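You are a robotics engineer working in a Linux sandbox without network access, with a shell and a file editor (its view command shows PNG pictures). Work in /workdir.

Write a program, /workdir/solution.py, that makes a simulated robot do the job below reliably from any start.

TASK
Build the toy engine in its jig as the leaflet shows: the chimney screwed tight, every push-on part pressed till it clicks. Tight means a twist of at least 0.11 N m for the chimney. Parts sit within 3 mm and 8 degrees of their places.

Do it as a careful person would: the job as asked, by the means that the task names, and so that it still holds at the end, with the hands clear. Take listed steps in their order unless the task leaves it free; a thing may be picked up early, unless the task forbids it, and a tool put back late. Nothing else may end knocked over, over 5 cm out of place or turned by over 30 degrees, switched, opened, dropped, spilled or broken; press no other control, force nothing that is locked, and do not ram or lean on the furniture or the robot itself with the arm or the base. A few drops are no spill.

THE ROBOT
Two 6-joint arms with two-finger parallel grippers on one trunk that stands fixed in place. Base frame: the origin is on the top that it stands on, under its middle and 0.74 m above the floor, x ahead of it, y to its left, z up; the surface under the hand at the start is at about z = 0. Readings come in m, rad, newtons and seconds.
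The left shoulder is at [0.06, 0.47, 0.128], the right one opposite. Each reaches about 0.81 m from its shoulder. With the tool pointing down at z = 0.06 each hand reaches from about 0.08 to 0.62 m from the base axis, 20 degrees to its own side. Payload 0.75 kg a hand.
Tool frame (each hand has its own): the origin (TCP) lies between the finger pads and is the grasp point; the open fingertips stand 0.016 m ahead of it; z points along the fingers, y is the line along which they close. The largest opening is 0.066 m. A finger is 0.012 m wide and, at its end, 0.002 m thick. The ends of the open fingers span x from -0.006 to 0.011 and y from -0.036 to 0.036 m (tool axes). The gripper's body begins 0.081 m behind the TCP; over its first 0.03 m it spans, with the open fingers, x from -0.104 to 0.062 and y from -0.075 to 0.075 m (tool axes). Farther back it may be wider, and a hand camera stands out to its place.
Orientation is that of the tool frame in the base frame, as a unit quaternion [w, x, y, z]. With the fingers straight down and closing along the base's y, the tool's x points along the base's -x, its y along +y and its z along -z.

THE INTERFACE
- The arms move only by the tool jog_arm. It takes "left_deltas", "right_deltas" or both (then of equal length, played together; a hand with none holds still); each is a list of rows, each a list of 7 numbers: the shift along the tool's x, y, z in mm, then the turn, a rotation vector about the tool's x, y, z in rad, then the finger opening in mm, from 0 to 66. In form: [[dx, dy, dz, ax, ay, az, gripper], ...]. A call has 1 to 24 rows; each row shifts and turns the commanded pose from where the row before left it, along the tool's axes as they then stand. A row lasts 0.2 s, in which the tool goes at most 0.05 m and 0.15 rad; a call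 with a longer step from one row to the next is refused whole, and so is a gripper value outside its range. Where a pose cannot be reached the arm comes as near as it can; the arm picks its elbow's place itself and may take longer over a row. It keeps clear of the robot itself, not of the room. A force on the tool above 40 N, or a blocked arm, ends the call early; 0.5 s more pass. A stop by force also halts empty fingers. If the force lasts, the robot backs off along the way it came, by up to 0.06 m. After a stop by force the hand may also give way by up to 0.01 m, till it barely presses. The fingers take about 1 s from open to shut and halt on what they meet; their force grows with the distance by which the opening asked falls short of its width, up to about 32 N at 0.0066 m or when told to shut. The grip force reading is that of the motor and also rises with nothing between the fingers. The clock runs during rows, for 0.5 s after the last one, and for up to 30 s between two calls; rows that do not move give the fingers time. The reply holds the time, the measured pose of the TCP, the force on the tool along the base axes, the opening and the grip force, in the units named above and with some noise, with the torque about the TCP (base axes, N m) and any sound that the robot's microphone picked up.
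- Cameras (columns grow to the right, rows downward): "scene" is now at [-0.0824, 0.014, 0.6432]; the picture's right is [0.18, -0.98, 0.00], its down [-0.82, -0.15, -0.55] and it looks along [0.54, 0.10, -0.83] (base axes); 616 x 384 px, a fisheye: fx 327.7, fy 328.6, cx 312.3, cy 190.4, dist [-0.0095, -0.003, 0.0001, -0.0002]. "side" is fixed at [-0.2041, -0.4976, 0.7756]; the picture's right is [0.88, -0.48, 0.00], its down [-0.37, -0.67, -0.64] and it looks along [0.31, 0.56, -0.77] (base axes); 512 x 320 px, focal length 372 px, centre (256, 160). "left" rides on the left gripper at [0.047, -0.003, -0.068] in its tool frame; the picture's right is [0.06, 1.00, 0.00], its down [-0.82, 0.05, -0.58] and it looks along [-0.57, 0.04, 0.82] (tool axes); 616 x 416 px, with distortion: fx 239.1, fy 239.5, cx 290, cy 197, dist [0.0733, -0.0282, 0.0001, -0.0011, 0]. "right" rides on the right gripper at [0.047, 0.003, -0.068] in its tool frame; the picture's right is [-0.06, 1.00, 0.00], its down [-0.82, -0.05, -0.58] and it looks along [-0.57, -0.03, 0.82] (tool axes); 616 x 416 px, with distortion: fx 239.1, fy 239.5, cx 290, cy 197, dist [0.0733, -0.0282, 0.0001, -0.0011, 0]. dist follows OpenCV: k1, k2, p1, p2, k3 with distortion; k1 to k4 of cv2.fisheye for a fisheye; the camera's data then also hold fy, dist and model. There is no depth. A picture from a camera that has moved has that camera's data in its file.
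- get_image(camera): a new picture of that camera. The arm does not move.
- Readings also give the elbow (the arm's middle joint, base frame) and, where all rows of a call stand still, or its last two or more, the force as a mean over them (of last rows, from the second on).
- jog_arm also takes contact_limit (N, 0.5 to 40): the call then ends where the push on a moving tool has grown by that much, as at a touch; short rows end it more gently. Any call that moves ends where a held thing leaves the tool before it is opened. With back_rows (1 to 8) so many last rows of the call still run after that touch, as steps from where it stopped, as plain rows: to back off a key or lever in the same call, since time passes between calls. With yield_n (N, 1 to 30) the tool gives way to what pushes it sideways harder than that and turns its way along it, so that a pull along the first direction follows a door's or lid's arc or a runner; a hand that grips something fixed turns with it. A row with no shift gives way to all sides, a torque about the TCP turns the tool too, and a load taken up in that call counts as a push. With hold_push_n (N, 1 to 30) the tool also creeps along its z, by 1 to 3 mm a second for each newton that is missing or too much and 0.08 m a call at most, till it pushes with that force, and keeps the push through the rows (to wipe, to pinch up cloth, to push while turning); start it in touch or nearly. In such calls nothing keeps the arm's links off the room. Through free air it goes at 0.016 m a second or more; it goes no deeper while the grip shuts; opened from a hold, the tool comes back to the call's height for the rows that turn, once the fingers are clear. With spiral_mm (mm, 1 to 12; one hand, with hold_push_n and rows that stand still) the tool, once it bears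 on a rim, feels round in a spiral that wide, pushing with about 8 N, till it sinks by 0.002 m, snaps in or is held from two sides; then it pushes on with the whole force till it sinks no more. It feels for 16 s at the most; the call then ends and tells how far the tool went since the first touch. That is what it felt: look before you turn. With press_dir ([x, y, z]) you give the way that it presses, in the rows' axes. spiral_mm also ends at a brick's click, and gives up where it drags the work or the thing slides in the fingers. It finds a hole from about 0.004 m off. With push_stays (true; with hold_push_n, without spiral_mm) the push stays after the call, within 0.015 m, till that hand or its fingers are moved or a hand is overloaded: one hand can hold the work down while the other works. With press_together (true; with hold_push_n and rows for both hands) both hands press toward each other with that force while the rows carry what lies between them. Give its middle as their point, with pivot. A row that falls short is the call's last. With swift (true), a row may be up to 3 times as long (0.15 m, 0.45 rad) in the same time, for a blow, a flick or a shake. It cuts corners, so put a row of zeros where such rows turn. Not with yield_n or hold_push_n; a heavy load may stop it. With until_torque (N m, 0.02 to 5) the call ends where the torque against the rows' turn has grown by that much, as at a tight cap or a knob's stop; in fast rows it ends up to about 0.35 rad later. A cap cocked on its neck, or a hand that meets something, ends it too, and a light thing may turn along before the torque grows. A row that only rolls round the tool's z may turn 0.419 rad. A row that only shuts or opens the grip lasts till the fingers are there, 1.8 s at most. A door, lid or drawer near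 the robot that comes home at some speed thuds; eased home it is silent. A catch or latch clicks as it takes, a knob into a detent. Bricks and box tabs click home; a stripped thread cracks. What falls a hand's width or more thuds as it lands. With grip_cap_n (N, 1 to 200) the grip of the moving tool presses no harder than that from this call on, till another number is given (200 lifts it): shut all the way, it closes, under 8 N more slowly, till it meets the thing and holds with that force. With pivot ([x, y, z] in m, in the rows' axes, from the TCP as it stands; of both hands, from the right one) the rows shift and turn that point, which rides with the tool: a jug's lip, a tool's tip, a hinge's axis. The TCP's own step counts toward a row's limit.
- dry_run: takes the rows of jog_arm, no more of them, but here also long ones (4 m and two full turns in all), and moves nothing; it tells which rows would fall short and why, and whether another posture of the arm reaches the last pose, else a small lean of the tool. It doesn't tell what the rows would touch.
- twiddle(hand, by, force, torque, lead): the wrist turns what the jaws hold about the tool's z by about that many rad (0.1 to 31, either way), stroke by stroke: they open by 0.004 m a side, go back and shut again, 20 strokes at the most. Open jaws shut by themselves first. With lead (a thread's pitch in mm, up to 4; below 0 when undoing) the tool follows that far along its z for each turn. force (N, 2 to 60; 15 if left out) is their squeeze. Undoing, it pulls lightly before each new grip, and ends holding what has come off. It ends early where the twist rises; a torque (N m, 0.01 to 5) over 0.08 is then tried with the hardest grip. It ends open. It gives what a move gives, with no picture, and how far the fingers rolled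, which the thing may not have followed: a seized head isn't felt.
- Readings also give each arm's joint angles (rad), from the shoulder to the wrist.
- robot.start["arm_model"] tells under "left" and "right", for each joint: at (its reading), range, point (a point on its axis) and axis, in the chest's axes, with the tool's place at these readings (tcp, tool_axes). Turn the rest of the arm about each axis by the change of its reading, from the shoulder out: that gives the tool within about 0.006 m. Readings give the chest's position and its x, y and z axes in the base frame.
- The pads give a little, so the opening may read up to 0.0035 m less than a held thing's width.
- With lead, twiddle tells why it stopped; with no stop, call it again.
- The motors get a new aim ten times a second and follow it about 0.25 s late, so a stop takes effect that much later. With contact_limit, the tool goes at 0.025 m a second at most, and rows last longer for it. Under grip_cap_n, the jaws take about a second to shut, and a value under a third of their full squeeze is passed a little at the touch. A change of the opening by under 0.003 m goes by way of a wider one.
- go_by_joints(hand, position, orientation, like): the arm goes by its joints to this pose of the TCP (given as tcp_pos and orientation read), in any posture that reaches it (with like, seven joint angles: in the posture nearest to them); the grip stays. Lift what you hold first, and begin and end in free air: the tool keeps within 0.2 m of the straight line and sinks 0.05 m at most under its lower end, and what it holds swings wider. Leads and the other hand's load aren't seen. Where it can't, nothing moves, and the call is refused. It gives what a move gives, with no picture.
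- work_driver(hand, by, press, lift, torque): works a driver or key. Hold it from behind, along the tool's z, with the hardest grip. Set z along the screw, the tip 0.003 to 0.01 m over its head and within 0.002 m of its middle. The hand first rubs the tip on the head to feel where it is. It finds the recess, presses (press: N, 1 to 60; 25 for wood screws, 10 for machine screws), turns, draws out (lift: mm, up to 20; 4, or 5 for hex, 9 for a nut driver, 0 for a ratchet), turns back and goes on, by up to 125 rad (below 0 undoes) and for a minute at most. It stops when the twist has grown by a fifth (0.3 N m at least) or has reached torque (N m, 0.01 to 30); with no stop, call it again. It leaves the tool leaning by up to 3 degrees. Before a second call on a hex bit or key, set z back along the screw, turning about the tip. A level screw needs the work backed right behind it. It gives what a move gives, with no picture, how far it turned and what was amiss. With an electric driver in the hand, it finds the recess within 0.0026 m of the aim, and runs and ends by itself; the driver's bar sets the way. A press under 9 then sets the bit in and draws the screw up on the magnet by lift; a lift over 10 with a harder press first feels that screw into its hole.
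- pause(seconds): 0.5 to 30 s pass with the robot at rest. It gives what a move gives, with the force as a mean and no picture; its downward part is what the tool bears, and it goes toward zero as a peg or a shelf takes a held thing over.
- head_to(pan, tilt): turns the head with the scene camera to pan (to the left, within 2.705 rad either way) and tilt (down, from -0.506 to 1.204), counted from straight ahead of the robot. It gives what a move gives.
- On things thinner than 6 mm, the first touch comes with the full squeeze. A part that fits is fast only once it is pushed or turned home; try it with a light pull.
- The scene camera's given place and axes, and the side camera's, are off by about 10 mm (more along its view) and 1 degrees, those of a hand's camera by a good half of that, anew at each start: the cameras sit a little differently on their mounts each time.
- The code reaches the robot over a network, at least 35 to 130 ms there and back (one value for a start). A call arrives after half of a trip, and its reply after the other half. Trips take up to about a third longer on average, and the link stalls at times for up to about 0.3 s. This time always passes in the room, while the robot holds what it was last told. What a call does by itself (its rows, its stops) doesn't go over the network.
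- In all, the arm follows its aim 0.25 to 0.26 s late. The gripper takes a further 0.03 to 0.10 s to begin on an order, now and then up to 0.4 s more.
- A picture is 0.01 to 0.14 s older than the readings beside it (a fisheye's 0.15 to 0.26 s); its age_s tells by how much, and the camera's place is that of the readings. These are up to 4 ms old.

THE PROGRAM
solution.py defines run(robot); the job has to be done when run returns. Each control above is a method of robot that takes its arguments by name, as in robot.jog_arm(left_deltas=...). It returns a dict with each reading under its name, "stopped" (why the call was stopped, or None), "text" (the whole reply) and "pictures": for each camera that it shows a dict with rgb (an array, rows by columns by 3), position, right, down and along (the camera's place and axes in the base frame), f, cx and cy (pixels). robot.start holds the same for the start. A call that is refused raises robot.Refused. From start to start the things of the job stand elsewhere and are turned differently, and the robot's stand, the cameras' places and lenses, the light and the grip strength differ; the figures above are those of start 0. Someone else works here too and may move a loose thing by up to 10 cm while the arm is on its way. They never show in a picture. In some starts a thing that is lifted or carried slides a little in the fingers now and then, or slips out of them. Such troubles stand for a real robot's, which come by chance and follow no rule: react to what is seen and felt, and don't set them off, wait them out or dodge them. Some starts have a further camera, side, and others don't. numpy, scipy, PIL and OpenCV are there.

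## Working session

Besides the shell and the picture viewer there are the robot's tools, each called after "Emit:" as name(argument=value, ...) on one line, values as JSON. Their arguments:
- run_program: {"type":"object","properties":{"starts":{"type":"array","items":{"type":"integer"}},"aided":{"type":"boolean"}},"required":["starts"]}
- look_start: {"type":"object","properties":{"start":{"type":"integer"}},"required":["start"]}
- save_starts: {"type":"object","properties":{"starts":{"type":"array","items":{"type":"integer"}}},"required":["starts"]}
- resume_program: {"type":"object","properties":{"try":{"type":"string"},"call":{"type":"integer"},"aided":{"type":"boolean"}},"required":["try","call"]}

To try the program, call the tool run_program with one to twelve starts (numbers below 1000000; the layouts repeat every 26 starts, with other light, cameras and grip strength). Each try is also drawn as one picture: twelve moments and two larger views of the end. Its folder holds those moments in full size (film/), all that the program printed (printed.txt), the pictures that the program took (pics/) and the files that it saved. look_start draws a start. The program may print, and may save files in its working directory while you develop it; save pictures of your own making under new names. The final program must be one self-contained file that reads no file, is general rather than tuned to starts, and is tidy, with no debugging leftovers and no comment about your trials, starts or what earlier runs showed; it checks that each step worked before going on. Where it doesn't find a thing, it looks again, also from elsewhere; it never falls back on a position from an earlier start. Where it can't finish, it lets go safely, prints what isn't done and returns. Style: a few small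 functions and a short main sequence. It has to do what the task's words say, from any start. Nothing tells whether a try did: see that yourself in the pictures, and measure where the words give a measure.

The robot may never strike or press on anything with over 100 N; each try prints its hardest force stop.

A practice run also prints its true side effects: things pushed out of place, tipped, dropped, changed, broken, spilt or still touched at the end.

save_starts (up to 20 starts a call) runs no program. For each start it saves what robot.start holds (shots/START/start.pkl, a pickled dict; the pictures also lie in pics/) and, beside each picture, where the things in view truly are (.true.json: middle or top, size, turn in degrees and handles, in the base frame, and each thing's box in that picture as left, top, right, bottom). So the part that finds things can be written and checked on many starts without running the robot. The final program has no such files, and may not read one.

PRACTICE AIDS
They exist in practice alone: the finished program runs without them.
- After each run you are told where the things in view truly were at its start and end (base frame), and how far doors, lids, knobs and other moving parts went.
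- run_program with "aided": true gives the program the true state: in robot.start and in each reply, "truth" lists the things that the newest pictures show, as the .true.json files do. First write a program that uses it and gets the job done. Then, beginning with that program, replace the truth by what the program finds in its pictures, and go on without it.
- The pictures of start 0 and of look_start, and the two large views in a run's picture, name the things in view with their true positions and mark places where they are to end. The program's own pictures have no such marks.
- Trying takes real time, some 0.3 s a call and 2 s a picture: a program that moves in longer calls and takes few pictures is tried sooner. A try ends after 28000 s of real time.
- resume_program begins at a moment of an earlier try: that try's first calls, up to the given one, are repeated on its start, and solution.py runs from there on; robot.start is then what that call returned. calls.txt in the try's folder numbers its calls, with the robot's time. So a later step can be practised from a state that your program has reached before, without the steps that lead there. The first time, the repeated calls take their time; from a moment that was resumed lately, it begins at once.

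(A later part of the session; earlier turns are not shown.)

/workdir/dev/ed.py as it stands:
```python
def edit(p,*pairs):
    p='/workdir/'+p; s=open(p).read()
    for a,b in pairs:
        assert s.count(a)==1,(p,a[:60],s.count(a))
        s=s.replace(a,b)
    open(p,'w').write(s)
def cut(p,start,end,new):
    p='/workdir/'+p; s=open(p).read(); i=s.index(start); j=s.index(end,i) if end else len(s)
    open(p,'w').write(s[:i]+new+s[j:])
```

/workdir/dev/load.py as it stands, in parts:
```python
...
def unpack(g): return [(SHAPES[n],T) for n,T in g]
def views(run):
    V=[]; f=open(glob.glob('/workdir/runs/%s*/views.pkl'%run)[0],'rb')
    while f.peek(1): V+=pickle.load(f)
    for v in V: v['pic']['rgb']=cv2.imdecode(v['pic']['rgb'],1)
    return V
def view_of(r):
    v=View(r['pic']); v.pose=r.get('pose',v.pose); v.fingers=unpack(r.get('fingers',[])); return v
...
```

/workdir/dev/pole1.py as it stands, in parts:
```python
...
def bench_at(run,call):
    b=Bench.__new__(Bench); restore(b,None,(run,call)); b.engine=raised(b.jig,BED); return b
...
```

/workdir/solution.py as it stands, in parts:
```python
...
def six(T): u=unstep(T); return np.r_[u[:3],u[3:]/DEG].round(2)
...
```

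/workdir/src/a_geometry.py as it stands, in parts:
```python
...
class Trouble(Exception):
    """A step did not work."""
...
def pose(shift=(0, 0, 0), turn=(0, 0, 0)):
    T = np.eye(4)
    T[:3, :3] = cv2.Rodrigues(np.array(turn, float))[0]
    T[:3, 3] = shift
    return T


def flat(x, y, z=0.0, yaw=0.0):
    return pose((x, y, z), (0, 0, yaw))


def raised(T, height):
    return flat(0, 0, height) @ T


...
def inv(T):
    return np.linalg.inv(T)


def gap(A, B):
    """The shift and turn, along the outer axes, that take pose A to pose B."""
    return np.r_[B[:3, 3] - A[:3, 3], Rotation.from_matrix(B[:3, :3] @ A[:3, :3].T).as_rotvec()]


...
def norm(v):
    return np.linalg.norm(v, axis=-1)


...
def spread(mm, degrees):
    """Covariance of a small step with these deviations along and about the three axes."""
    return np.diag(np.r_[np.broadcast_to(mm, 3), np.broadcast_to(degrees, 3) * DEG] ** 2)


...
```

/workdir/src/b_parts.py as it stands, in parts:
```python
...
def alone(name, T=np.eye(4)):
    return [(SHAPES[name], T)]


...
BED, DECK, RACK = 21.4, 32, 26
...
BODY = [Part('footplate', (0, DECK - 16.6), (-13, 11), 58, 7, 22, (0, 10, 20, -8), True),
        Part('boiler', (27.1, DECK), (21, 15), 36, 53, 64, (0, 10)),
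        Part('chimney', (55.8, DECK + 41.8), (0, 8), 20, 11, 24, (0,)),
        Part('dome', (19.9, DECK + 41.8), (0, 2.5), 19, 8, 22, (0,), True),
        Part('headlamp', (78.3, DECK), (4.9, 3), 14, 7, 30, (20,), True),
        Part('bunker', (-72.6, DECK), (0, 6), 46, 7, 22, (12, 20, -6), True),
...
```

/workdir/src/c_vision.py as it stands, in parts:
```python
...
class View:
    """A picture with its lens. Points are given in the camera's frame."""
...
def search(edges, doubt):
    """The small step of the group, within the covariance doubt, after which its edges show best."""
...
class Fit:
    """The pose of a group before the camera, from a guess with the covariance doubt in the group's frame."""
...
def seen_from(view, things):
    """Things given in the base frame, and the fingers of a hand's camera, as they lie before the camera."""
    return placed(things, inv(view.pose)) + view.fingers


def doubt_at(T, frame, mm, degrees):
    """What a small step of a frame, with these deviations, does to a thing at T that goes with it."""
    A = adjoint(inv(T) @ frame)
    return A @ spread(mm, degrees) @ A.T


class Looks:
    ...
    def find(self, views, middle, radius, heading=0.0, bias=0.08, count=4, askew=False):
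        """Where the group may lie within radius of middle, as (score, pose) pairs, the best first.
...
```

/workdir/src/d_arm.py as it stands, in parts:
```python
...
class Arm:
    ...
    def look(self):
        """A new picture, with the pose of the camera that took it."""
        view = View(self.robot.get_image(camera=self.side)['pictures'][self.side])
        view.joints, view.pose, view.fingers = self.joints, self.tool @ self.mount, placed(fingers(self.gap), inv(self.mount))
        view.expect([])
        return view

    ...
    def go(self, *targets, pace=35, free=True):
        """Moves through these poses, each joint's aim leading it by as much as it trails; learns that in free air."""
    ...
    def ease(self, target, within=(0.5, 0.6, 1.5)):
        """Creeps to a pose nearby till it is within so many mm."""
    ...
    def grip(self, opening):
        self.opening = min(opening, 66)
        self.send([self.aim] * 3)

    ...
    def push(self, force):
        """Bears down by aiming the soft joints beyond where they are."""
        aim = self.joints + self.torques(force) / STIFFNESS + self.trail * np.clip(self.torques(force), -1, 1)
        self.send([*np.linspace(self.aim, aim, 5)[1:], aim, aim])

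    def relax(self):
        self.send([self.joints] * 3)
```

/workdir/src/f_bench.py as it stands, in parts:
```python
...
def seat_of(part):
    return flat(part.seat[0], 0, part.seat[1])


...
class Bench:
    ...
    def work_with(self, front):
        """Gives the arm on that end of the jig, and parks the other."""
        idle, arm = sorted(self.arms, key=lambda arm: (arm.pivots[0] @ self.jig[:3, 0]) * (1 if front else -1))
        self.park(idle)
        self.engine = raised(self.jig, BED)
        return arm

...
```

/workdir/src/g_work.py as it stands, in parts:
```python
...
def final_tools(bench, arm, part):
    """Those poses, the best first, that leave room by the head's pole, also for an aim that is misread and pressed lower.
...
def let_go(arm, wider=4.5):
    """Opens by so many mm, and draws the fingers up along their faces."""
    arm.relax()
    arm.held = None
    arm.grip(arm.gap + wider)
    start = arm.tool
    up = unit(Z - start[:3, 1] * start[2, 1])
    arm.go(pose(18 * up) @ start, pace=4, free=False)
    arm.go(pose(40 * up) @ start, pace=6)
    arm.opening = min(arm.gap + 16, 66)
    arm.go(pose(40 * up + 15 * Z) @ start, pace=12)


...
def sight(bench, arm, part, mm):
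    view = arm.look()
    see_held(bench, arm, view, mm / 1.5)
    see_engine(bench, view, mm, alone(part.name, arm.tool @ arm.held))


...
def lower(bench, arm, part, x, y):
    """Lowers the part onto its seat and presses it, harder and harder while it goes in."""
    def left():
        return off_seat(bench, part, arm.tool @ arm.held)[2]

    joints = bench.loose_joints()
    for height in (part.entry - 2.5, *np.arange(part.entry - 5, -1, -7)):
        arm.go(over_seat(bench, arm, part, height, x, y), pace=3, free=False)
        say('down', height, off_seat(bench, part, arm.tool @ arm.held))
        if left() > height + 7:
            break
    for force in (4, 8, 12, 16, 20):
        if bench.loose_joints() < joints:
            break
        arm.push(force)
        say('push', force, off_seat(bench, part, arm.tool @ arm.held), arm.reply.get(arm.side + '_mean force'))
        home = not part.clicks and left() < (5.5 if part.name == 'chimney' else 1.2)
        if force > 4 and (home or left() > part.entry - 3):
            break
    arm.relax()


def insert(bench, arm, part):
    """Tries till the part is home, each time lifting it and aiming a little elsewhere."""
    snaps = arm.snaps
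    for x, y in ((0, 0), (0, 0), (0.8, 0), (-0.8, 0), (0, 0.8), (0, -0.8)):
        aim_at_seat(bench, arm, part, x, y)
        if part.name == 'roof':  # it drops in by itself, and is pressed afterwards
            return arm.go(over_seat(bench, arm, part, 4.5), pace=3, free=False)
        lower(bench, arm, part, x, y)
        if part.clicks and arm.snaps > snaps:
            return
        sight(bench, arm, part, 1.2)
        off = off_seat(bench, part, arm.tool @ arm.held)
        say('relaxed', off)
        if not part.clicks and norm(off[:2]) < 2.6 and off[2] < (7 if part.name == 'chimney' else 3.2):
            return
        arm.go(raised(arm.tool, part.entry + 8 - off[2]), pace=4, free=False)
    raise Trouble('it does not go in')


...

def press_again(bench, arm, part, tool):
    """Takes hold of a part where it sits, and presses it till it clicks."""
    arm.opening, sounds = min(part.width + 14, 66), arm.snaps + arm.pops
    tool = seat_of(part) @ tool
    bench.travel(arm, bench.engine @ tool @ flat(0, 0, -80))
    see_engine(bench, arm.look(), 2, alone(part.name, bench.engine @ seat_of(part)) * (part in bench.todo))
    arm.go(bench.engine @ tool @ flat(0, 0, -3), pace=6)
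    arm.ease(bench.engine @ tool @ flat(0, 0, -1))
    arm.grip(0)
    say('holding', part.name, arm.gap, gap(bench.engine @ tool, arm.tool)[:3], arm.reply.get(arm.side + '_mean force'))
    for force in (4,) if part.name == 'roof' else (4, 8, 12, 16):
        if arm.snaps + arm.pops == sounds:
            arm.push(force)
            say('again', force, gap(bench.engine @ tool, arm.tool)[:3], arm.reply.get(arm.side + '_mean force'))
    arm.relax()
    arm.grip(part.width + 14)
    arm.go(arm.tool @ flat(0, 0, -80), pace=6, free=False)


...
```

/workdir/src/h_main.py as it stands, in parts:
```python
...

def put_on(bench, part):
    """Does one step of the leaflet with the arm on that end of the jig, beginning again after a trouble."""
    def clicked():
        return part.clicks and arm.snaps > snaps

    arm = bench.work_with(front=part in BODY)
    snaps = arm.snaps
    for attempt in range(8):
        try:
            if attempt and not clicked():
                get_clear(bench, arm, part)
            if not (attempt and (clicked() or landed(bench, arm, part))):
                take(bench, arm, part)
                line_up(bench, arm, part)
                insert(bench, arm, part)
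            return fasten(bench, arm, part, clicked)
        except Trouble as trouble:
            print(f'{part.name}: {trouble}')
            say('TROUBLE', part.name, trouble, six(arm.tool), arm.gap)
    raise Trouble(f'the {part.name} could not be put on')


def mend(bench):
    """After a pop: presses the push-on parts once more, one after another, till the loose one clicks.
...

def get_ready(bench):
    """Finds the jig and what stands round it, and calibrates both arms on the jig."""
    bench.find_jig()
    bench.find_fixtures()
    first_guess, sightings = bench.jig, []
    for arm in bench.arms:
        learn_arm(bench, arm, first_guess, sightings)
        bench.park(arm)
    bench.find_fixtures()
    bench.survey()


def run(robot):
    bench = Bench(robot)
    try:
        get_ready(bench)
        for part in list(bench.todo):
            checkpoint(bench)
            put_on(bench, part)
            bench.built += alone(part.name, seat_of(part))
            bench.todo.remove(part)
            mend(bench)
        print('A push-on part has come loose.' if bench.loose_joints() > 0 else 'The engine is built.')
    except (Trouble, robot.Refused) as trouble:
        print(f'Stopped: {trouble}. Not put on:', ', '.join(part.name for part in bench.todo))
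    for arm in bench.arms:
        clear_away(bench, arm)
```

```bash
cd /workdir; grep -v dry_run runs/064_start78004/log.txt | grep -E 'CHECKPOINT|SEAT|TROUBLE|engine|heard' | cut -c1-130 | tail -62
```

```text
[233] SEAT wheelset 0.73 [ 0.27 -0.08 -0.39 -0.01 -0.01 -0.17]
[233] CHECKPOINT before motor real 491 cpu 42 sim 309
[249] engine 0.61 [0.12 0.13 0.43] [-0.02 0.33 0.52 0.02 0.02 -0.02]
[253] engine 0.61 [0.12 0.11 0.22] [-0.25 0.27 -0.12 0.01 0.03 0.06]
[257] engine 0.6 [0.1 0.11 0.19] [ 0.05 0.23 0.42 0.02 -0.11 0.05]
[266] engine 0.61 [0.08 0.1 0.17] [ 0. -0.15 0.54 0.01 -0.07 -0.06]
[272] engine 0.64 [0.14 0.1 0.27] [ 0.04 -0.15 -0.85 -0.17 0.09 0.01]
[272] SEAT motor 0.59 [0.54 0.19 0.54 0.04 0.53 0.34]
[272] CHECKPOINT before weight real 555 cpu 46 sim 357
[292] engine 0.66 [0.1 0.13 0.33] [ 1.22 1.13 0.52 -0.03 -0.12 -0.08]
[296] engine 0.64 [0.1 0.13 0.3 ] [-0.13 -0.21 -0.21 -0.16 0.02 -0.01]
[300] engine 0.64 [0.09 0.12 0.25] [ 0.16 0.18 0.04 -0.03 -0.07 0.06]
[307] engine 0.61 [0.08 0.12 0.24] [-1.06 -0.18 -0.11 0.19 0.04 -0.14]
[313] engine 0.69 [0.12 0.13 0.37] [-0.05 -0.28 -0.12 0.13 -0.05 -0.01]
[313] SEAT weight 0.75 [-0. -0.18 -0.57 -0.22 0.13 0.13]
[313] CHECKPOINT before cell real 628 cpu 52 sim 410
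[332] engine 0.68 [0.13 0.11 0.29] [-0.65 0.69 0.79 0.06 -0.01 -0.14]
[334] engine 0.65 [0.11 0.08 0.23] [ 0.21 -0.21 -0.36 -0.05 -0.01 -0.03]
[337] engine 0.62 [0.1 0.08 0.23] [-0.41 0.18 -0.12 0.02 0.12 -0.02]
[343]  >> jog_arm ['heard: snap']
[349] CHECKPOINT before footplate real 686 cpu 56 sim 460
[366] engine 0.6 [0.22 0.24 0.6 ] [-0.76 -0.41 0.2 -0. -0.03 -0.18]
[369] engine 0.0 [0.91 0.92 0.71] [ 0. -0. -0. -0. -0. 0.]
[373] engine 0.0 [0.8 0.81 0.61] [ 0. 0. 0. -0. 0. -0.]
[379]  >> jog_arm ['heard: snap']
[385] CHECKPOINT before boiler real 742 cpu 61 sim 511
[402] engine 0.77 [0.19 0.35 0.75] [-0.28 0.58 -0.16 -0.02 -0.01 -0.03]
[406] engine 0.79 [0.2 0.27 0.63] [-0. -0.34 -0. -0.07 -0.01 0.03]
[411] engine 0.75 [0.19 0.27 0.58] [-0.19 0.08 0.04 0.03 0.03 0.06]
[427] engine 0.83 [0.12 0.14 0.32] [ 0.74 -0.42 0.03 -0.02 0.01 0.08]
[433] engine 0.83 [0.18 0.14 0.44] [ 0.19 0.21 -0.14 0.01 0.02 -0.02]
[433] SEAT boiler 0.72 [ 0.01 0.14 0.98 -0.19 0.27 -0.55]
[433] CHECKPOINT before chimney real 808 cpu 66 sim 575
[450] engine 0.76 [0.19 0.23 0.6 ] [ 0.89 0.21 0.07 -0.03 -0.02 -0.01]
[452] engine 0.78 [0.18 0.21 0.48] [-0.21 0.06 -0.06 -0. 0.03 0.03]
[457] engine 0.76 [0.16 0.22 0.39] [-0.28 -0.23 -0.01 -0.06 0.06 0.02]
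[464] engine 0.68 [0.15 0.25 0.37] [-0.37 -0.36 0.23 -0.06 -0.05 0.01]
[576] CHECKPOINT before dome real 1165 cpu 71 sim 885
[594] engine 0.83 [0.36 0.19 0.52] [ 0.39 0.46 -0.47 0.06 -0.05 -0.06]
[597] engine 0.79 [0.3 0.21 0.4 ] [-0.63 0.16 0.39 -0.04 0.11 0.07]
[600] engine 0.78 [0.32 0.2 0.37] [ 0.02 -0.11 0.28 -0.07 0.03 0.02]
[605]  >> jog_arm ['heard: snap']
[611] CHECKPOINT before headlamp real 1214 cpu 75 sim 930
[631] engine 0.59 [0.27 0.24 0.53] [ 0.23 0.06 0.45 0.02 -0. -0.03]
[634] engine 0.67 [0.2 0.27 0.3 ] [-0.16 -0.03 0.76 -0.07 0.08 -0.06]
[640] engine 0.63 [0.19 0.29 0.43] [ 0.2 0.01 -0.45 -0.02 -0.08 -0.01]
[644]  >> jog_arm ['heard: snap']
[650] CHECKPOINT before bunker real 1271 cpu 80 sim 981
[667] engine 0.83 [0.22 0.21 0.38] [ 0.32 0.43 0.22 -0. -0.02 -0.04]
[672] engine 0.83 [0.2 0.22 0.35] [ 0.02 0.07 0.22 -0.09 0.02 0.08]
[675] engine 0.85 [0.21 0.2 0.3 ] [-0.29 -0.18 -0.19 -0.08 0.04 -0. ]
[684]  >> jog_arm ['heard: snap']
[690] CHECKPOINT before cab real 1334 cpu 84 sim 1036
[732] engine 0.81 [0.31 0.18 0.58] [ 0.59 0.71 0.24 -0. 0.03 -0.02]
[734] engine 0.82 [0.28 0.18 0.47] [-0.17 -0.13 0.21 -0.02 0.07 0.08]
[743] engine 0.7 [0.28 0.15 0.36] [ 0.02 -0.29 -0.03 -0.11 0.01 0.03]
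[751]  >> jog_arm ['heard: snap']
[757] CHECKPOINT before roof real 1444 cpu 94 sim 1131
[773] engine 0.43 [0.41 0.26 0.95] [-1.44 0.54 2.39 0.06 0.05 -0.01]
[775] engine 0.47 [0.33 0.28 0.6 ] [-0.01 0.28 0.03 0.06 0. -0. ]
[782] engine 0.46 [0.31 0.22 0.52] [-0.32 -0.41 0.11 -0.06 0.06 0.04]
[785]  >> jog_arm ['heard: snap']
```

View /workdir/runs/064_start78004/film.png

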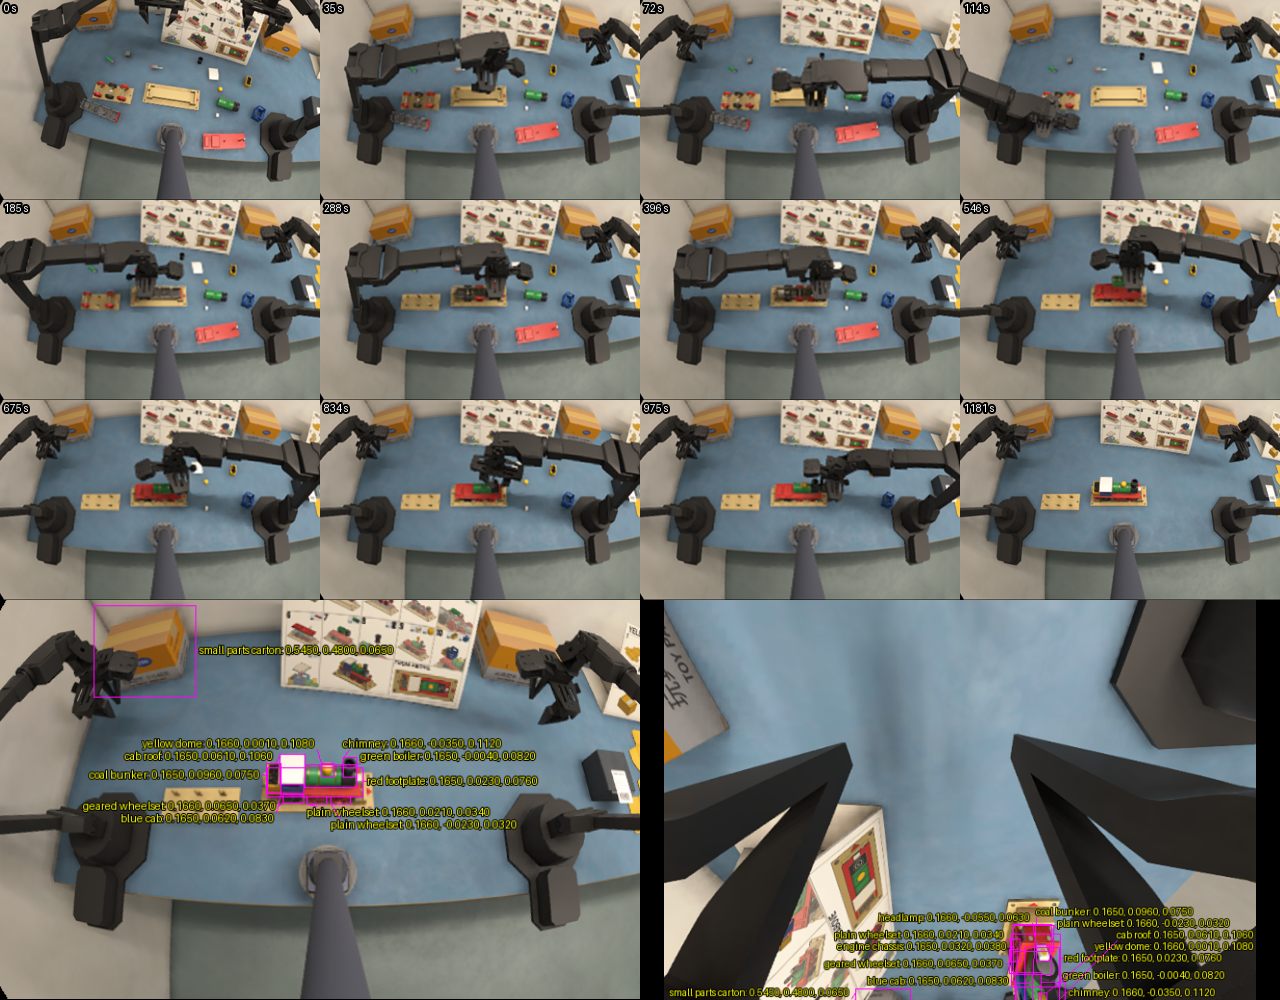

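```bash
cd /workdir; awk '/before cab/,0' runs/064_start78004/log.txt | grep -v 'dry_run' | cut -c1-210; python dev/show.py 064_start78004 743,773 1.5 130,470,20,330 2
```

```text
[690] CHECKPOINT before cab real 1334 cpu 84 sim 1036
[691] grasp 4 False 52.0 [ -3.77 0. 27.1 23.49 -0. -178.46] [ [160., 94., 131.] ,  [ 160., -325., 126.] ,  [ 142., -325., 120.] ,  [ 142., -325., 95.] ]
[693] explain 0.09 [( 0.1 ,  [-1., 1., 0., 0., 0., -3.]  , ( 0.02 ,  [-34., 3., 0., 0., 0., -3.]  , ( 0.02 ,  [ 2., 48., 0., 0., 0., 177.]  ]
[693] see cab 0.53 [-0.01 -0.01 -0.06 0.03 -0.03 -0.01]
[696] see cab 0.55 [-0.04 -0.1 -0.26 -0.14 0.05 -0.09]
[702] gripped 48.9 [-0.47 -0.84 -0.18]
[704] held [ 0.71 ] [ 0.3 0.17 -0.87 -0. -0.05 -0.04]
[705] spot [ 130.55 -257.93 0.06 0.01 0.02 -89.93] True
[707] held [ 0.7 ] [ 0.01 -0.04 -0.05 -0.06 -0.01 0.03]
[716] grasp 4 True 50 [ -1.47 0. 36.55 9.42 0. 179.75] [ [ 130., -255., 83.] ,  [ 130., -260., 94.] ,  [ 131., -264., 106.] ,  [ 131., -264., 106.] ]
[718] explain 0.21 [( 0.23 ,  [ 1., -0., 0., 0., 0., 0.]  , ( 0.06 ,  [-35., -0., 0., 0., 0., -0.]  , ( 0.02 ,  [21., 7., 0., 0., 0., 90.]  ]
[718] see cab 0.55 [-0.2 0.04 -0.62 -0.05 -0. 0. ]
[721] see cab 0.68 [-0.37 -0.1 0.2 -0.02 0.09 -0.03]
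[726] gripped 49.0 [0.04 0.41 0.37]
[728] held [ 0.75 ] [ 0.46 0.14 0.55 -0.1 -0.1 -0.06]
[729] way [ [ 130., -257., 190.] ,  [166., -97., 190.] ,  [202., 63., 190.] ,  [202., 63., 148.] ]
[732] held [ 0.78 ] [ 0.09 -0.07 0.06 -0.06 -0.19 0.02]
[732] engine 0.81 [0.31 0.18 0.58] [ 0.59 0.71 0.24 -0. 0.03 -0.02]
[734] held [ 0.8 ] [ 0.02 -0.03 -0.04 -0.07 -0.04 0.03]
[734] engine 0.82 [0.28 0.18 0.47] [-0.17 -0.13 0.21 -0.02 0.07 0.08]
[743] held [ 0.79 ] [-0.13 0.03 -0.04 0.02 0.08 -0.08]
[743] engine 0.7 [0.28 0.15 0.36] [ 0.02 -0.29 -0.03 -0.11 0.01 0.03]
[743] hold 12.16
[745] entry [ 0.25 0.22 6.39 -0.01 -0.04 0.12]
[746] down 4.5 [0.12 0.28 4.48 0.07 0.04 0.11]
[747] down 2 [-0.23 0.34 4.27 0.15 0.12 0.11]
[748] push 4 [ 1.38 0.03 4.53 0.16 -0.37 0.11] [-0.88, -4.59, -0.09]
[749] push 8 [ 1.95 -0.42 2.79 -0.08 -0.77 0.28] [-0.78, -1.97, 1.8]
[750] push 12 [ 1.67 -0.69 0.82 0.09 -1.1 0.27] [0.96, 6.61, 9.08]
[751]  >> jog_arm ['heard: snap']
[751] push 16 [ 0.12 -0.72 -0.58 0.17 -1.18 0.27] [1.77, 12.38, 14.6]
[757] CHECKPOINT before roof real 1444 cpu 94 sim 1131
[758] grasp 4 True 55 [ -1.47 0. 20.05 9.42 0. 179.75] [ [161., 65., 160.] ,  [244., 6., 128.] ,  [ 291., -147., 95.] ,  [ 291., -147., 90.] ]
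[760] explain 0.68 [( 0.74 ,  [ 1., -1., 0., 0., 0., -1.]  , ( 0.1 ,  [-20., -1., 0., 0., 0., -1.]  , ( 0.06 ,  [20., -8., 0., 0., 0., 91.]  ]
[760] see roof 0.94 [-0.1 0.01 -0.29 0.01 0.04 0. ]
[764] see roof 0.95 [-0.2 -0.3 0.08 0.03 0.11 0.06]
[767] gripped 53.8 [ 0.65 -0.48 0.61]
[769] held [ 0.88 ] [-0.31 0.14 0.08 0.04 -0.01 -0.06]
[770] way [ [ 288., -141., 120.] ,  [305., -39., 131.] ,  [202., 63., 143.] ,  [202., 63., 143.] ]
[773] held [ 0.69 ] [-0.04 -0.03 -0.01 -0.02 -0.5 -0.11]
[773] engine 0.43 [0.41 0.26 0.95] [-1.44 0.54 2.39 0.06 0.05 -0.01]
[775] held [ 0.73 ] [0.11 0. 0. 0.03 0.25 0.09]
[775] engine 0.47 [0.33 0.28 0.6 ] [-0.01 0.28 0.03 0.06 0. -0. ]
[778] ease 2 [ 0.15 -0.94 4.52] [ 0.15 -1.66 15.58 1.3 -8.08 -13.85] [1.03 8.59 3.35 1.28 1.25 1.25] [ 1.38 0.61 1. 0.01 1.4 -0.21]
[782] held [ 0.78 ] [-0.02 0.01 -0.01 0.01 0.16 0.05]
[782] engine 0.46 [0.31 0.22 0.52] [-0.32 -0.41 0.11 -0.06 0.06 0.04]
[782] hold 2.48
[784] entry [-0.36 0.08 6.91 -0.2 0.02 -0.18]
[785]  >> jog_arm ['heard: snap']
[792] END real 1492 cpu 99 sim 1180 mem 308
```

View /workdir/pics/t.png

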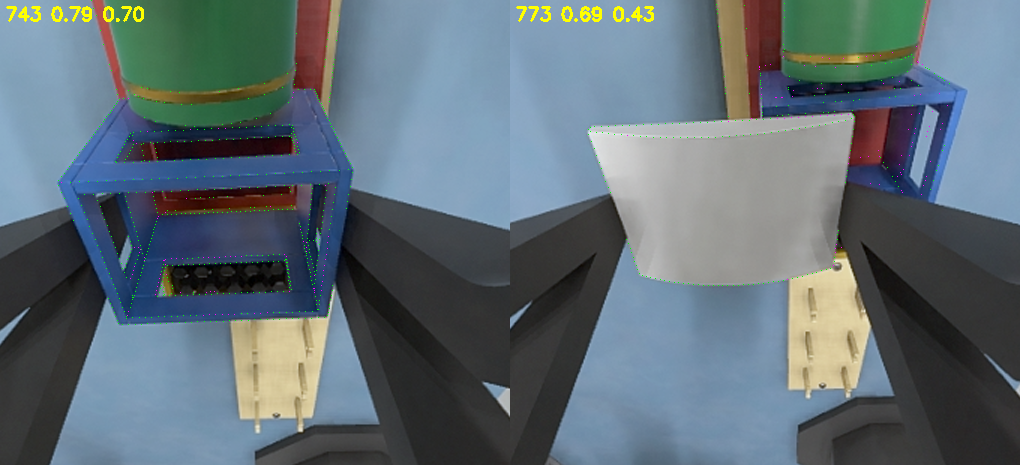

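```bash
cd /workdir; python - <<'E'
import glob,re,numpy as np
for d in sorted(glob.glob('runs/06[14]_*')):
    t={int(l.split()[0]):float(l.split()[1]) for l in open(d+'/calls.txt') if l[0].isdigit()}
    L=open(d+'/log.txt').read()
    m=re.search(r'\[(\d+)\] CHECKPOINT before roof',L)
    if not m: continue
    n=int(m[1]); seg=L[L.find('before cab'):L.find('before roof')]
    last=[l for l in seg.split('\n') if re.search('push|down',l)][-1]
    eng=re.search(r'engine (\S+) \[.*?\] (.*)',L[L.find('before roof'):])
    print(d[5:],[round(t[i]-t[i-1],1) for i in range(n-6,n+3)],last,'|',eng[1])
E
ls runs/064_start78004/film runs/064_start78004/pics | tail -30 | tr '\n' ' '; sed -n 744,760p runs/064_start78004/calls.txt
```

```text
061_start26008 [1.8, 1.2, 1.2, 1.4, 2.0, 2.0, 1.4, 0.8, 3.3] [735] push 8 [-0.2 -0.29 -0.95 0.06 -0.34 0.08] [0.35, 4.65, 7.05] | 0.64
061_start26011 [1.8, 1.1, 1.2, 1.4, 1.9, 2.0, 1.4, 0.8, 3.2] [781] push 4 [-0.36 0.24 0.34 0.02 0.24 -0.02] [-0.66, -2.42, 4.01] | 0.67
061_start26012 [1.8, 1.3, 1.2, 1.5, 2.0, 2.1, 1.4, 1.0, 3.5] [818] push 8 [-0.86 0.1 -0.12 -0.13 0.06 0.2 ] [1.17, 6.69, 9.83] | 0.63
061_start26013 [1.8, 1.3, 1.2, 2.3, 2.1, 2.0, 1.5, 1.1, 3.7] [751] push 12 [ 0.22 0.17 -0.48 0.26 -0.06 -0.01] [1.34, 8.65, 12.84] | 0.69
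061_start26014 [1.8, 1.2, 1.1, 1.4, 2.0, 1.9, 1.4, 0.9, 3.2] [809] push 8 [ 0.64 -0.48 0.74 -0.1 -0.26 0.01] [0.11, 4.56, 3.96] | 0.75
061_start26021 [1.8, 1.2, 1.2, 1.4, 2.0, 2.0, 1.4, 0.9, 3.6] [758] push 4 [-1.21 -0.56 -1.11 -0.11 0.04 -0.06] [-1.31, -4.09, 2.32] | 0.7
061_start26022 [1.8, 1.3, 1.3, 1.4, 2.1, 1.9, 1.4, 1.0, 3.0] [818] push 12 [ 1.95 -0.6 -2.35 -0.01 -0.28 0.13] [0.46, 6.22, 10.82] | 0.74
061_start26023 [1.7, 1.2, 1.1, 1.4, 2.0, 1.9, 1.4, 0.8, 3.6] [734] push 4 [-0.45 -0.11 0.18 -0.04 0.06 -0.01] [-1.45, -5.91, 2.99] | 0.57
064_start26019 [1.8, 1.2, 1.2, 1.3, 2.0, 1.9, 1.6, 0.9, 2.8] [701] push 4 [-0.79 -0.61 -0.33 -0.23 0.27 0.03] [0.1, 0.35, 2.13] | 0.53
064_start78001 [1.8, 1.2, 1.2, 1.4, 2.0, 2.0, 1.4, 1.0, 3.7] [733] push 4 [-0.68 -0.13 -0.21 0.06 -0.17 0.05] [-0.12, -0.84, 3.12] | 0.67
064_start78002 [1.8, 1.3, 1.3, 1.4, 2.1, 2.3, 1.4, 1.0, 3.1] [694] push 4 [-0.8 -0.13 0.1 0.02 0.33 0.35] [0.8, 6.95, 5.48] | 0.58
064_start78003 [1.8, 1.2, 1.2, 1.4, 2.0, 1.9, 1.6, 0.9, 3.4] [732] push 4 [-0.8 -0.23 -0.09 0.04 0.16 0.19] [0.04, -0.07, 3.57] | 0.66
064_start78004 [1.8, 1.2, 1.1, 1.4, 2.0, 1.7, 1.4, 0.8, 3.2] [751] push 16 [ 0.12 -0.72 -0.58 0.17 -1.18 0.27] [1.77, 12.38, 14.6] | 0.43
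064_start78006 [1.8, 1.2, 1.2, 1.4, 2.0, 2.0, 1.4, 1.1, 3.6] [771] push 4 [-0.2 -0.52 0.05 -0.1 0.01 0.03] [-1.3, -5.06, 1.44] | 0.72
064_start78007 [1.7, 1.2, 1.1, 1.4, 2.0, 2.1, 1.6, 0.9, 3.1] [716] push 4 [-0.63 -0.35 -0.17 -0.06 0.33 0.01] [1.15, 8.02, 9.89] | 0.62
064_start78015 [1.8, 1.1, 1.2, 1.4, 2.0, 1.9, 1.4, 0.9, 3.6] [764] push 4 [-0.16 -0.59 0.08 -0.01 -0.45 0.19] [-1.28, -6.33, 3.9] | 0.72
064_start78017 [1.9, 1.2, 1.2, 1.8, 2.0, 2.1, 1.4, 0.9, 3.7] [693] push 4 [-0.93 -0.17 -0.24 0.02 0.16 0.13] [0.6, 2.0, 4.05] | 0.73
064_start78024 [1.8, 1.2, 1.2, 1.4, 2.0, 2.0, 1.4, 1.0, 3.7] [736] push 8 [-0.97 0.22 -0.63 -0.2 -0.19 -0.15] [-0.68, -2.88, 7.36] | 0.62
750_right.json 750_right.png 758_right.json 758_right.png 761_right.json 761_right.png 772_right.json 772_right.png 775_right.json 775_right.png 783_right.json 783_right.png 787_right.json 787_right.png 789_right.json 789_right.png 798_right.json 798_right.png 815_right.json 815_right.png 820_right.json 820_right.png 825_right.json 825_right.png 829_right.json 829_right.png 831_right.json 831_right.png 838_right.json 838_right.png 744 1112.0 s jog_arm
745 1113.1 s jog_arm
746 1114.3 s jog_arm
747 1115.4 s jog_arm
748 1117.2 s jog_arm
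749 1119.0 s jog_arm
750 1120.7 s jog_arm
751 1122.5 s jog_arm
752 1123.7 s jog_arm
753 1124.8 s jog_arm
754 1126.2 s jog_arm
755 1128.2 s jog_arm
756 1129.9 s jog_arm
757 1131.3 s jog_arm
758 1132.1 s dry_run
759 1135.3 s jog_arm
760 1135.3 s get_image
```

```bash
cd /workdir; python dev/show.py 064_start78004 718r,760r,732r,773r 1 0,616,0,416 2
```

```text
(no output)
```

View /workdir/pics/t.png

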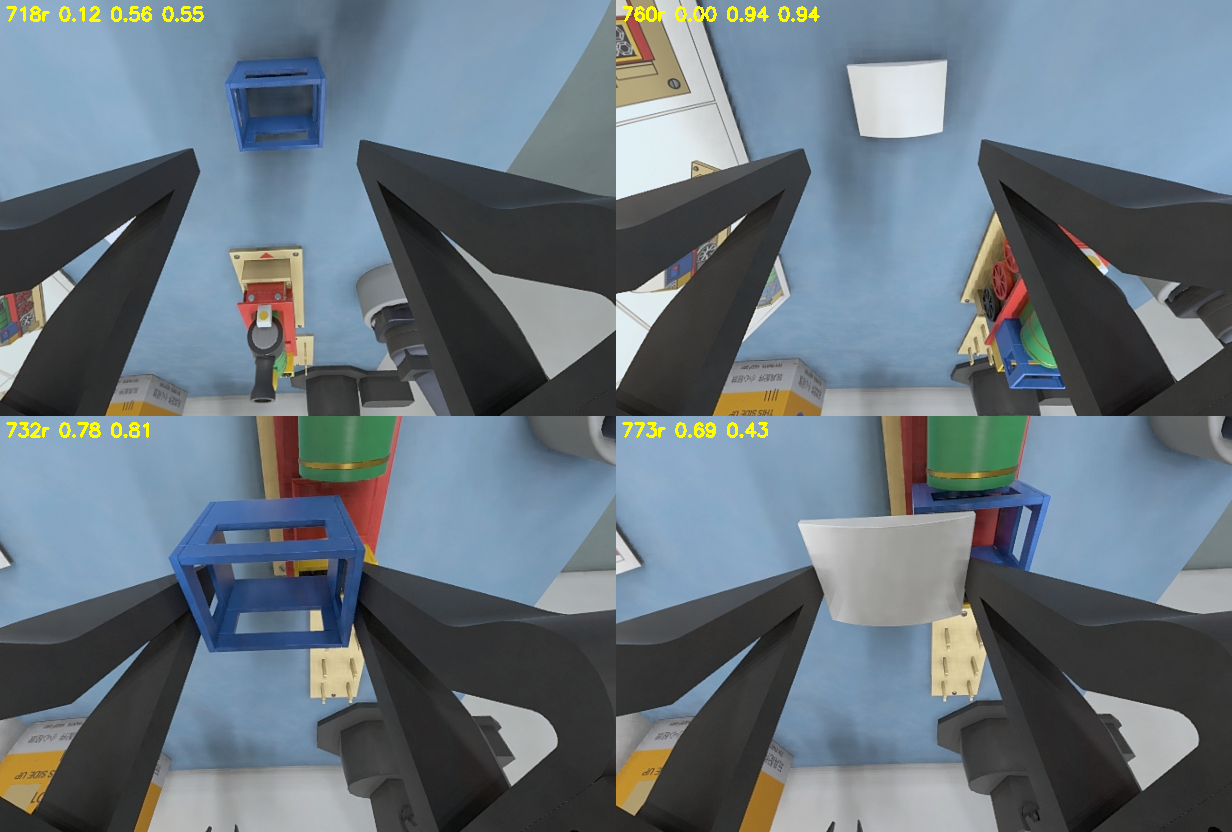

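```bash
cd /workdir; cp -r src dev/src_old13; cat > /tmp/e.py <<'E'
exec(open('dev/ed.py').read())
edit('src/g_work.py',
("""        if force > 4 and (home or left() > part.entry - 3):
            break
    arm.relax()
""","""        if force > 4 and (home or left() > part.entry - 3):
            break
"""),
("""            return
        sight(bench, arm, part, 1.2)
""","""            return
        arm.relax()
        sight(bench, arm, part, 1.2)
"""),
("""    arm.go(bench.engine @ tool @ flat(0, 0, -3), pace=6)
    arm.ease(bench.engine @ tool @ flat(0, 0, -1))
    arm.grip(0)
""","""    take_hold(arm, bench.engine @ tool)
"""),
("""def press_again(bench, arm, part, tool):""","""def take_hold(arm, T):
    arm.go(T @ flat(0, 0, -3), pace=6)
    arm.ease(T @ flat(0, 0, -1))
    arm.grip(0)


def press_again(bench, arm, part, tool):"""))
open('src/g_work.py','a').write('''

def dislodged(bench, view):
    """The engine's pose if the picture shows it out of its bed in the jig, else None."""
    near, far = (Fit(view, bench.built, inv(view.pose) @ bench.engine, doubt, seen_from(view, bench.fixtures))
                 for doubt in (doubt_at(bench.engine, view.pose, 1, 0.25), spread((5, 3, 4), (3, 2.5, 2))))
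    fit = far if far.quality > near.quality + 0.08 else near
    say('bed', near.quality, far.quality, six(inv(bench.engine) @ view.pose @ fit.pose))
    return view.pose @ fit.pose if fit.quality > 0.45 and norm(gap(bench.engine, view.pose @ fit.pose)[:3]) > 3.8 else None


def keep_in_jig(bench, arm, part):
    """Checks that the hand has not dragged the engine along by the part just fastened; else sets it back by that part."""
    tool = seat_of(part) @ final_tools(bench, arm, part)[0]
    for _ in range(3):
        engine = dislodged(bench, arm.look())
        if engine is None:
            return
        print(f'{part.name}: the engine has left its bed')
        arm.go(engine @ tool @ flat(0, 0, -40), pace=8)
        take_hold(arm, engine @ tool)
        arm.ease(raised(bench.engine @ tool, gap(bench.engine @ tool, arm.tool)[2] + 1), (0.8, 0.8, 3))
        arm.go(bench.engine @ tool, pace=3, free=False)
        arm.push(4)
        let_go(arm, 11 if part in BODY else 4.5)
    if dislodged(bench, arm.look()) is not None:
        raise Trouble('the engine does not sit in the jig')
''')
edit('src/h_main.py',
('''def put_on(bench, part):
    """Does one step of the leaflet with the arm on that end of the jig, beginning again after a trouble."""''','''def put_on(bench, arm, part):
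    """Brings the part to its place and fastens it, beginning again after a trouble."""'''),
("""    arm = bench.work_with(front=part in BODY)
    snaps = arm.snaps
""","""    snaps = arm.snaps
"""),
('''def get_ready(bench):''','''def add(bench, part):
    """Does one step of the leaflet with the arm on that end of the jig, and checks that the rest still holds."""
    arm = bench.work_with(front=part in BODY)
    put_on(bench, arm, part)
    bench.built += alone(part.name, seat_of(part))
    bench.todo.remove(part)
    if part.clicks or part.name == 'chimney':
        keep_in_jig(bench, arm, part)
    mend(bench)


def get_ready(bench):'''),
("""            put_on(bench, part)
            bench.built += alone(part.name, seat_of(part))
            bench.todo.remove(part)
            mend(bench)
""","""            add(bench, part)
"""),
("', '.join(part.name for part in bench.todo))","', '.join(part.name for part in bench.todo) or 'nothing')"))
E
python /tmp/e.py; cat > dev/bed1.py <<'E'
exec(open('/workdir/dev/pole1.py').read().split("if __name__")[0])
def say(*a): print('   ',*[np.round(x,2) if not isinstance(x,str) else x for x in a],end='')
for run in ('064_start78004','064_start26019'):
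    V={v['call']:v for v in views(run)}; cks=sorted(int(f.split('_')[-1][:-4]) for f in glob.glob('/workdir/runs/%s/ck_*'%run))
    for c,v in V.items():
        f=[f for f in v['fits'] if len(f['group'])>7]
        if not f or View(v['pic']).fisheye or len(f[0]['group'])==8: continue
        b=bench_at(run,max(k for k in cks if k<c)); view=view_of(v); b.engine=view.pose@f[0]['guess']; view.fingers=unpack(f[0]['others'])
        if c>757 and run[-1]=='4': b.engine=raised(b.jig,BED)
        print(run[-5:],c,b.todo[0].name,end=''); t=time.time(); r=dislodged(b,view); print('',r is not None,round(time.time()-t,1))
E
python dev/bed1.py; cat dev/exp_mix.py
```

```text
78004 402 boiler    bed 0.8 0.8 [-0.44  0.65 -0.    0.07  0.05  0.02] False 0.2
78004 406 boiler    bed 0.81 0.83 [-0.14 -0.06  0.09 -0.    0.02  0.03] False 0.2
78004 411 boiler    bed 0.86 0.84 [-0.25  0.4  -0.01  0.05  0.03  0.03] False 0.2
78004 427 boiler    bed 0.88 0.89 [ 0.85 -0.41  0.1   0.02 -0.03  0.13] False 0.3
78004 433 boiler    bed 0.85 0.83 [ 0.35  0.17  0.09  0.02 -0.02  0.04] False 0.3
78004 450 chimney    bed 0.78 0.75 [ 0.94  0.24 -0.17  0.05 -0.1   0.02] False 0.3
78004 452 chimney    bed 0.71 0.72 [-0.09  0.08 -0.05  0.02 -0.01  0.04] False 0.3
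78004 457 chimney    bed 0.77 0.76 [-0.16 -0.22  0.07 -0.01  0.01  0.07] False 0.3
78004 464 chimney    bed 0.72 0.72 [-0.66 -0.4   0.02 -0.04  0.04  0.11] False 0.3
78004 594 dome    bed 0.81 0.83 [ 0.45  0.6  -0.17  0.09 -0.06 -0.05] False 0.2
78004 597 dome    bed 0.8 0.8 [-0.51  0.25  0.6  -0.04  0.05  0.05] False 0.3
78004 600 dome    bed 0.78 0.79 [ 0.18 -0.15  0.52 -0.08 -0.02  0.06] False 0.3
78004 631 headlamp    bed 0.55 0.56 [-0.45  0.48  0.25  0.05  0.05 -0.02] False 0.3
78004 634 headlamp    bed 0.62 0.68 [-0.24  0.03  0.73 -0.    0.05 -0.01] False 0.3
78004 640 headlamp    bed 0.44 0.43 [ 0.01  0.48 -0.28  0.04 -0.01 -0.02] False 0.3
78004 667 bunker    bed 0.8 0.75 [ 0.32  0.46  0.23  0.03 -0.03 -0.02] False 0.2
78004 672 bunker    bed 0.82 0.83 [-0.01  0.15  0.13  0.03  0.    0.07] False 0.2
78004 675 bunker    bed 0.83 0.77 [-0.32 -0.12 -0.25 -0.01  0.02  0.01] False 0.2
78004 732 cab    bed 0.79 0.79 [ 0.63  0.62 -0.13  0.05 -0.04  0.02] False 0.2
78004 734 cab    bed 0.81 0.82 [-0.11 -0.12  0.35 -0.    0.08  0.1 ] False 0.2
78004 743 cab    bed 0.71 0.74 [-0.06 -0.24 -0.16 -0.06  0.03  0.04] False 0.2
78004 773 roof    bed 0.38 0.69 [-3.97  1.26  5.44  0.04  2.95  0.42] True 0.3
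78004 775 roof    bed 0.46 0.53 [-2.06  0.27  0.67  0.03  0.19  0.  ] False 0.3
78004 782 roof    bed 0.36 0.5 [-2.85  1.3   3.36  0.95  1.24 -0.09] True 0.3
26019 401 boiler    bed 0.63 0.65 [ 0.79 -0.12 -0.5   0.01 -0.09  0.02] False 0.2
26019 403 boiler    bed 0.69 0.67 [ 0.22  0.16 -0.11  0.02 -0.03  0.01] False 0.2
26019 405 boiler    bed 0.65 0.66 [ 0.03 -0.35 -0.06 -0.03 -0.    0.02] False 0.2
26019 418 boiler    bed 0.78 0.76 [-0.91 -0.31 -0.32  0.01  0.03  0.12] False 0.2
26019 424 boiler    bed 0.75 0.76 [ 0.23  0.41 -0.1   0.07 -0.03  0.07] False 0.2
26019 440 chimney    bed 0.62 0.63 [ 1.48 -0.32 -0.55  0.01 -0.13  0.11] False 0.3
26019 442 chimney    bed 0.57 0.57 [-1.01  0.36  0.56  0.04  0.13  0.01] False 0.3
26019 445 chimney    bed 0.59 0.61 [-0.08 -0.35  0.34 -0.02  0.04  0.02] False 0.3
26019 452 chimney    bed 0.61 0.63 [-0.08 -0.43  0.28 -0.04  0.05  0.01] False 0.3
26019 569 dome    bed 0.65 0.64 [ 1.21  0.09 -0.28  0.   -0.1   0.14] False 0.3
26019 571 dome    bed 0.66 0.67 [-1.03 -0.1  -0.01 -0.02  0.1   0.03] False 0.3
26019 573 dome    bed 0.66 0.68 [-0.07  0.46 -0.29  0.1  -0.04  0.03] False 0.3
26019 606 headlamp    bed 0.66 0.71 [ 1.22 -0.88 -0.41 -0.   -0.1   0.18] False 0.3
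26019 608 headlamp    bed 0.52 0.55 [ 0.19  0.27  0.38  0.04 -0.    0.02] False 0.3
26019 612 headlamp    bed 0.37 0.38 [ 0.17  0.12 -0.69  0.   -0.04 -0.01] False 0.3
26019 642 bunker    bed 0.72 0.73 [-0.95  0.99 -0.44  0.14  0.05  0.04] False 0.3
26019 645 bunker    bed 0.61 0.64 [-1.61  0.1   0.36  0.01  0.15  0.03] False 0.2
26019 652 bunker    bed 0.78 0.79 [-0.71 -0.15  0.15 -0.01  0.04  0.06] False 0.2
26019 683 cab    bed 0.69 0.61 [ 0.71  0.51 -0.32  0.06 -0.06 -0.01] False 0.2
26019 685 cab    bed 0.66 0.73 [-0.3   0.05  0.06  0.01  0.06  0.01] False 0.2
26019 693 cab    bed 0.61 0.63 [-0.29 -0.97  0.37 -0.07  0.05  0.1 ] False 0.3
26019 722 roof    bed 0.54 0.54 [-0.1   0.33  0.05  0.06  0.01 -0.03] False 0.3
26019 726 roof    bed 0.52 0.51 [-0.63  0.15  0.02  0.03  0.05  0.02] False 0.3
26019 733 roof    bed 0.47 0.52 [-0.36 -0.24 -0.22 -0.    0.03  0.03] False 0.2
# starts >= 52000: practice harness (short build, then loosen the cab by over-pressing and mend); others: the normal program
_normal=_run
def F(arm): return np.array(arm.reply.get(arm.side+'_mean force') or arm.reply[arm.side+'_wrist_force'])
def _run(robot):
    if int(os.getcwd().split('start')[-1])<52000: return _normal(robot)
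    bench=Bench(robot); get_ready(bench)
    for part in (ALL[0],ALL[7],ALL[12],ALL[13],ALL[14]):
        bench.todo.remove(part); bench.todo.insert(0,part); checkpoint(bench); put_on(bench,part); bench.built+=alone(part.name,seat_of(part)); bench.todo.remove(part); mend(bench)
    checkpoint(bench)
    while time.time()-T0<1200 and bench.loose_joints()<1:
        part=ALL[14]; arm=bench.work_with(front=True)
        top=lambda: raised(bench.engine @ seat_of(part) @ final_tool(part, 0), SHAPES[part.name].corners[:, 2].max() - part.hold[1])
        bench.travel(arm,raised(top(),50)); see_engine(bench,arm.look(),2,[])
        arm.grip(0); arm.go(raised(top(),20),pace=8); arm.ease(raised(top(),4),(1,1,1)); arm.go(top(),pace=3,free=False)
        for f in range(8,34,3):
            if bench.loose_joints()<1: arm.push(f); say('over',f,F(arm))
        arm.relax(); arm.go(raised(top(),40),pace=6,free=False); arm.grip(66); say('POPPED',bench.loose_joints())
        mend(bench); say('MENDED',bench.loose_joints()); dump()
    for arm in bench.arms: clear_away(bench,arm)
```

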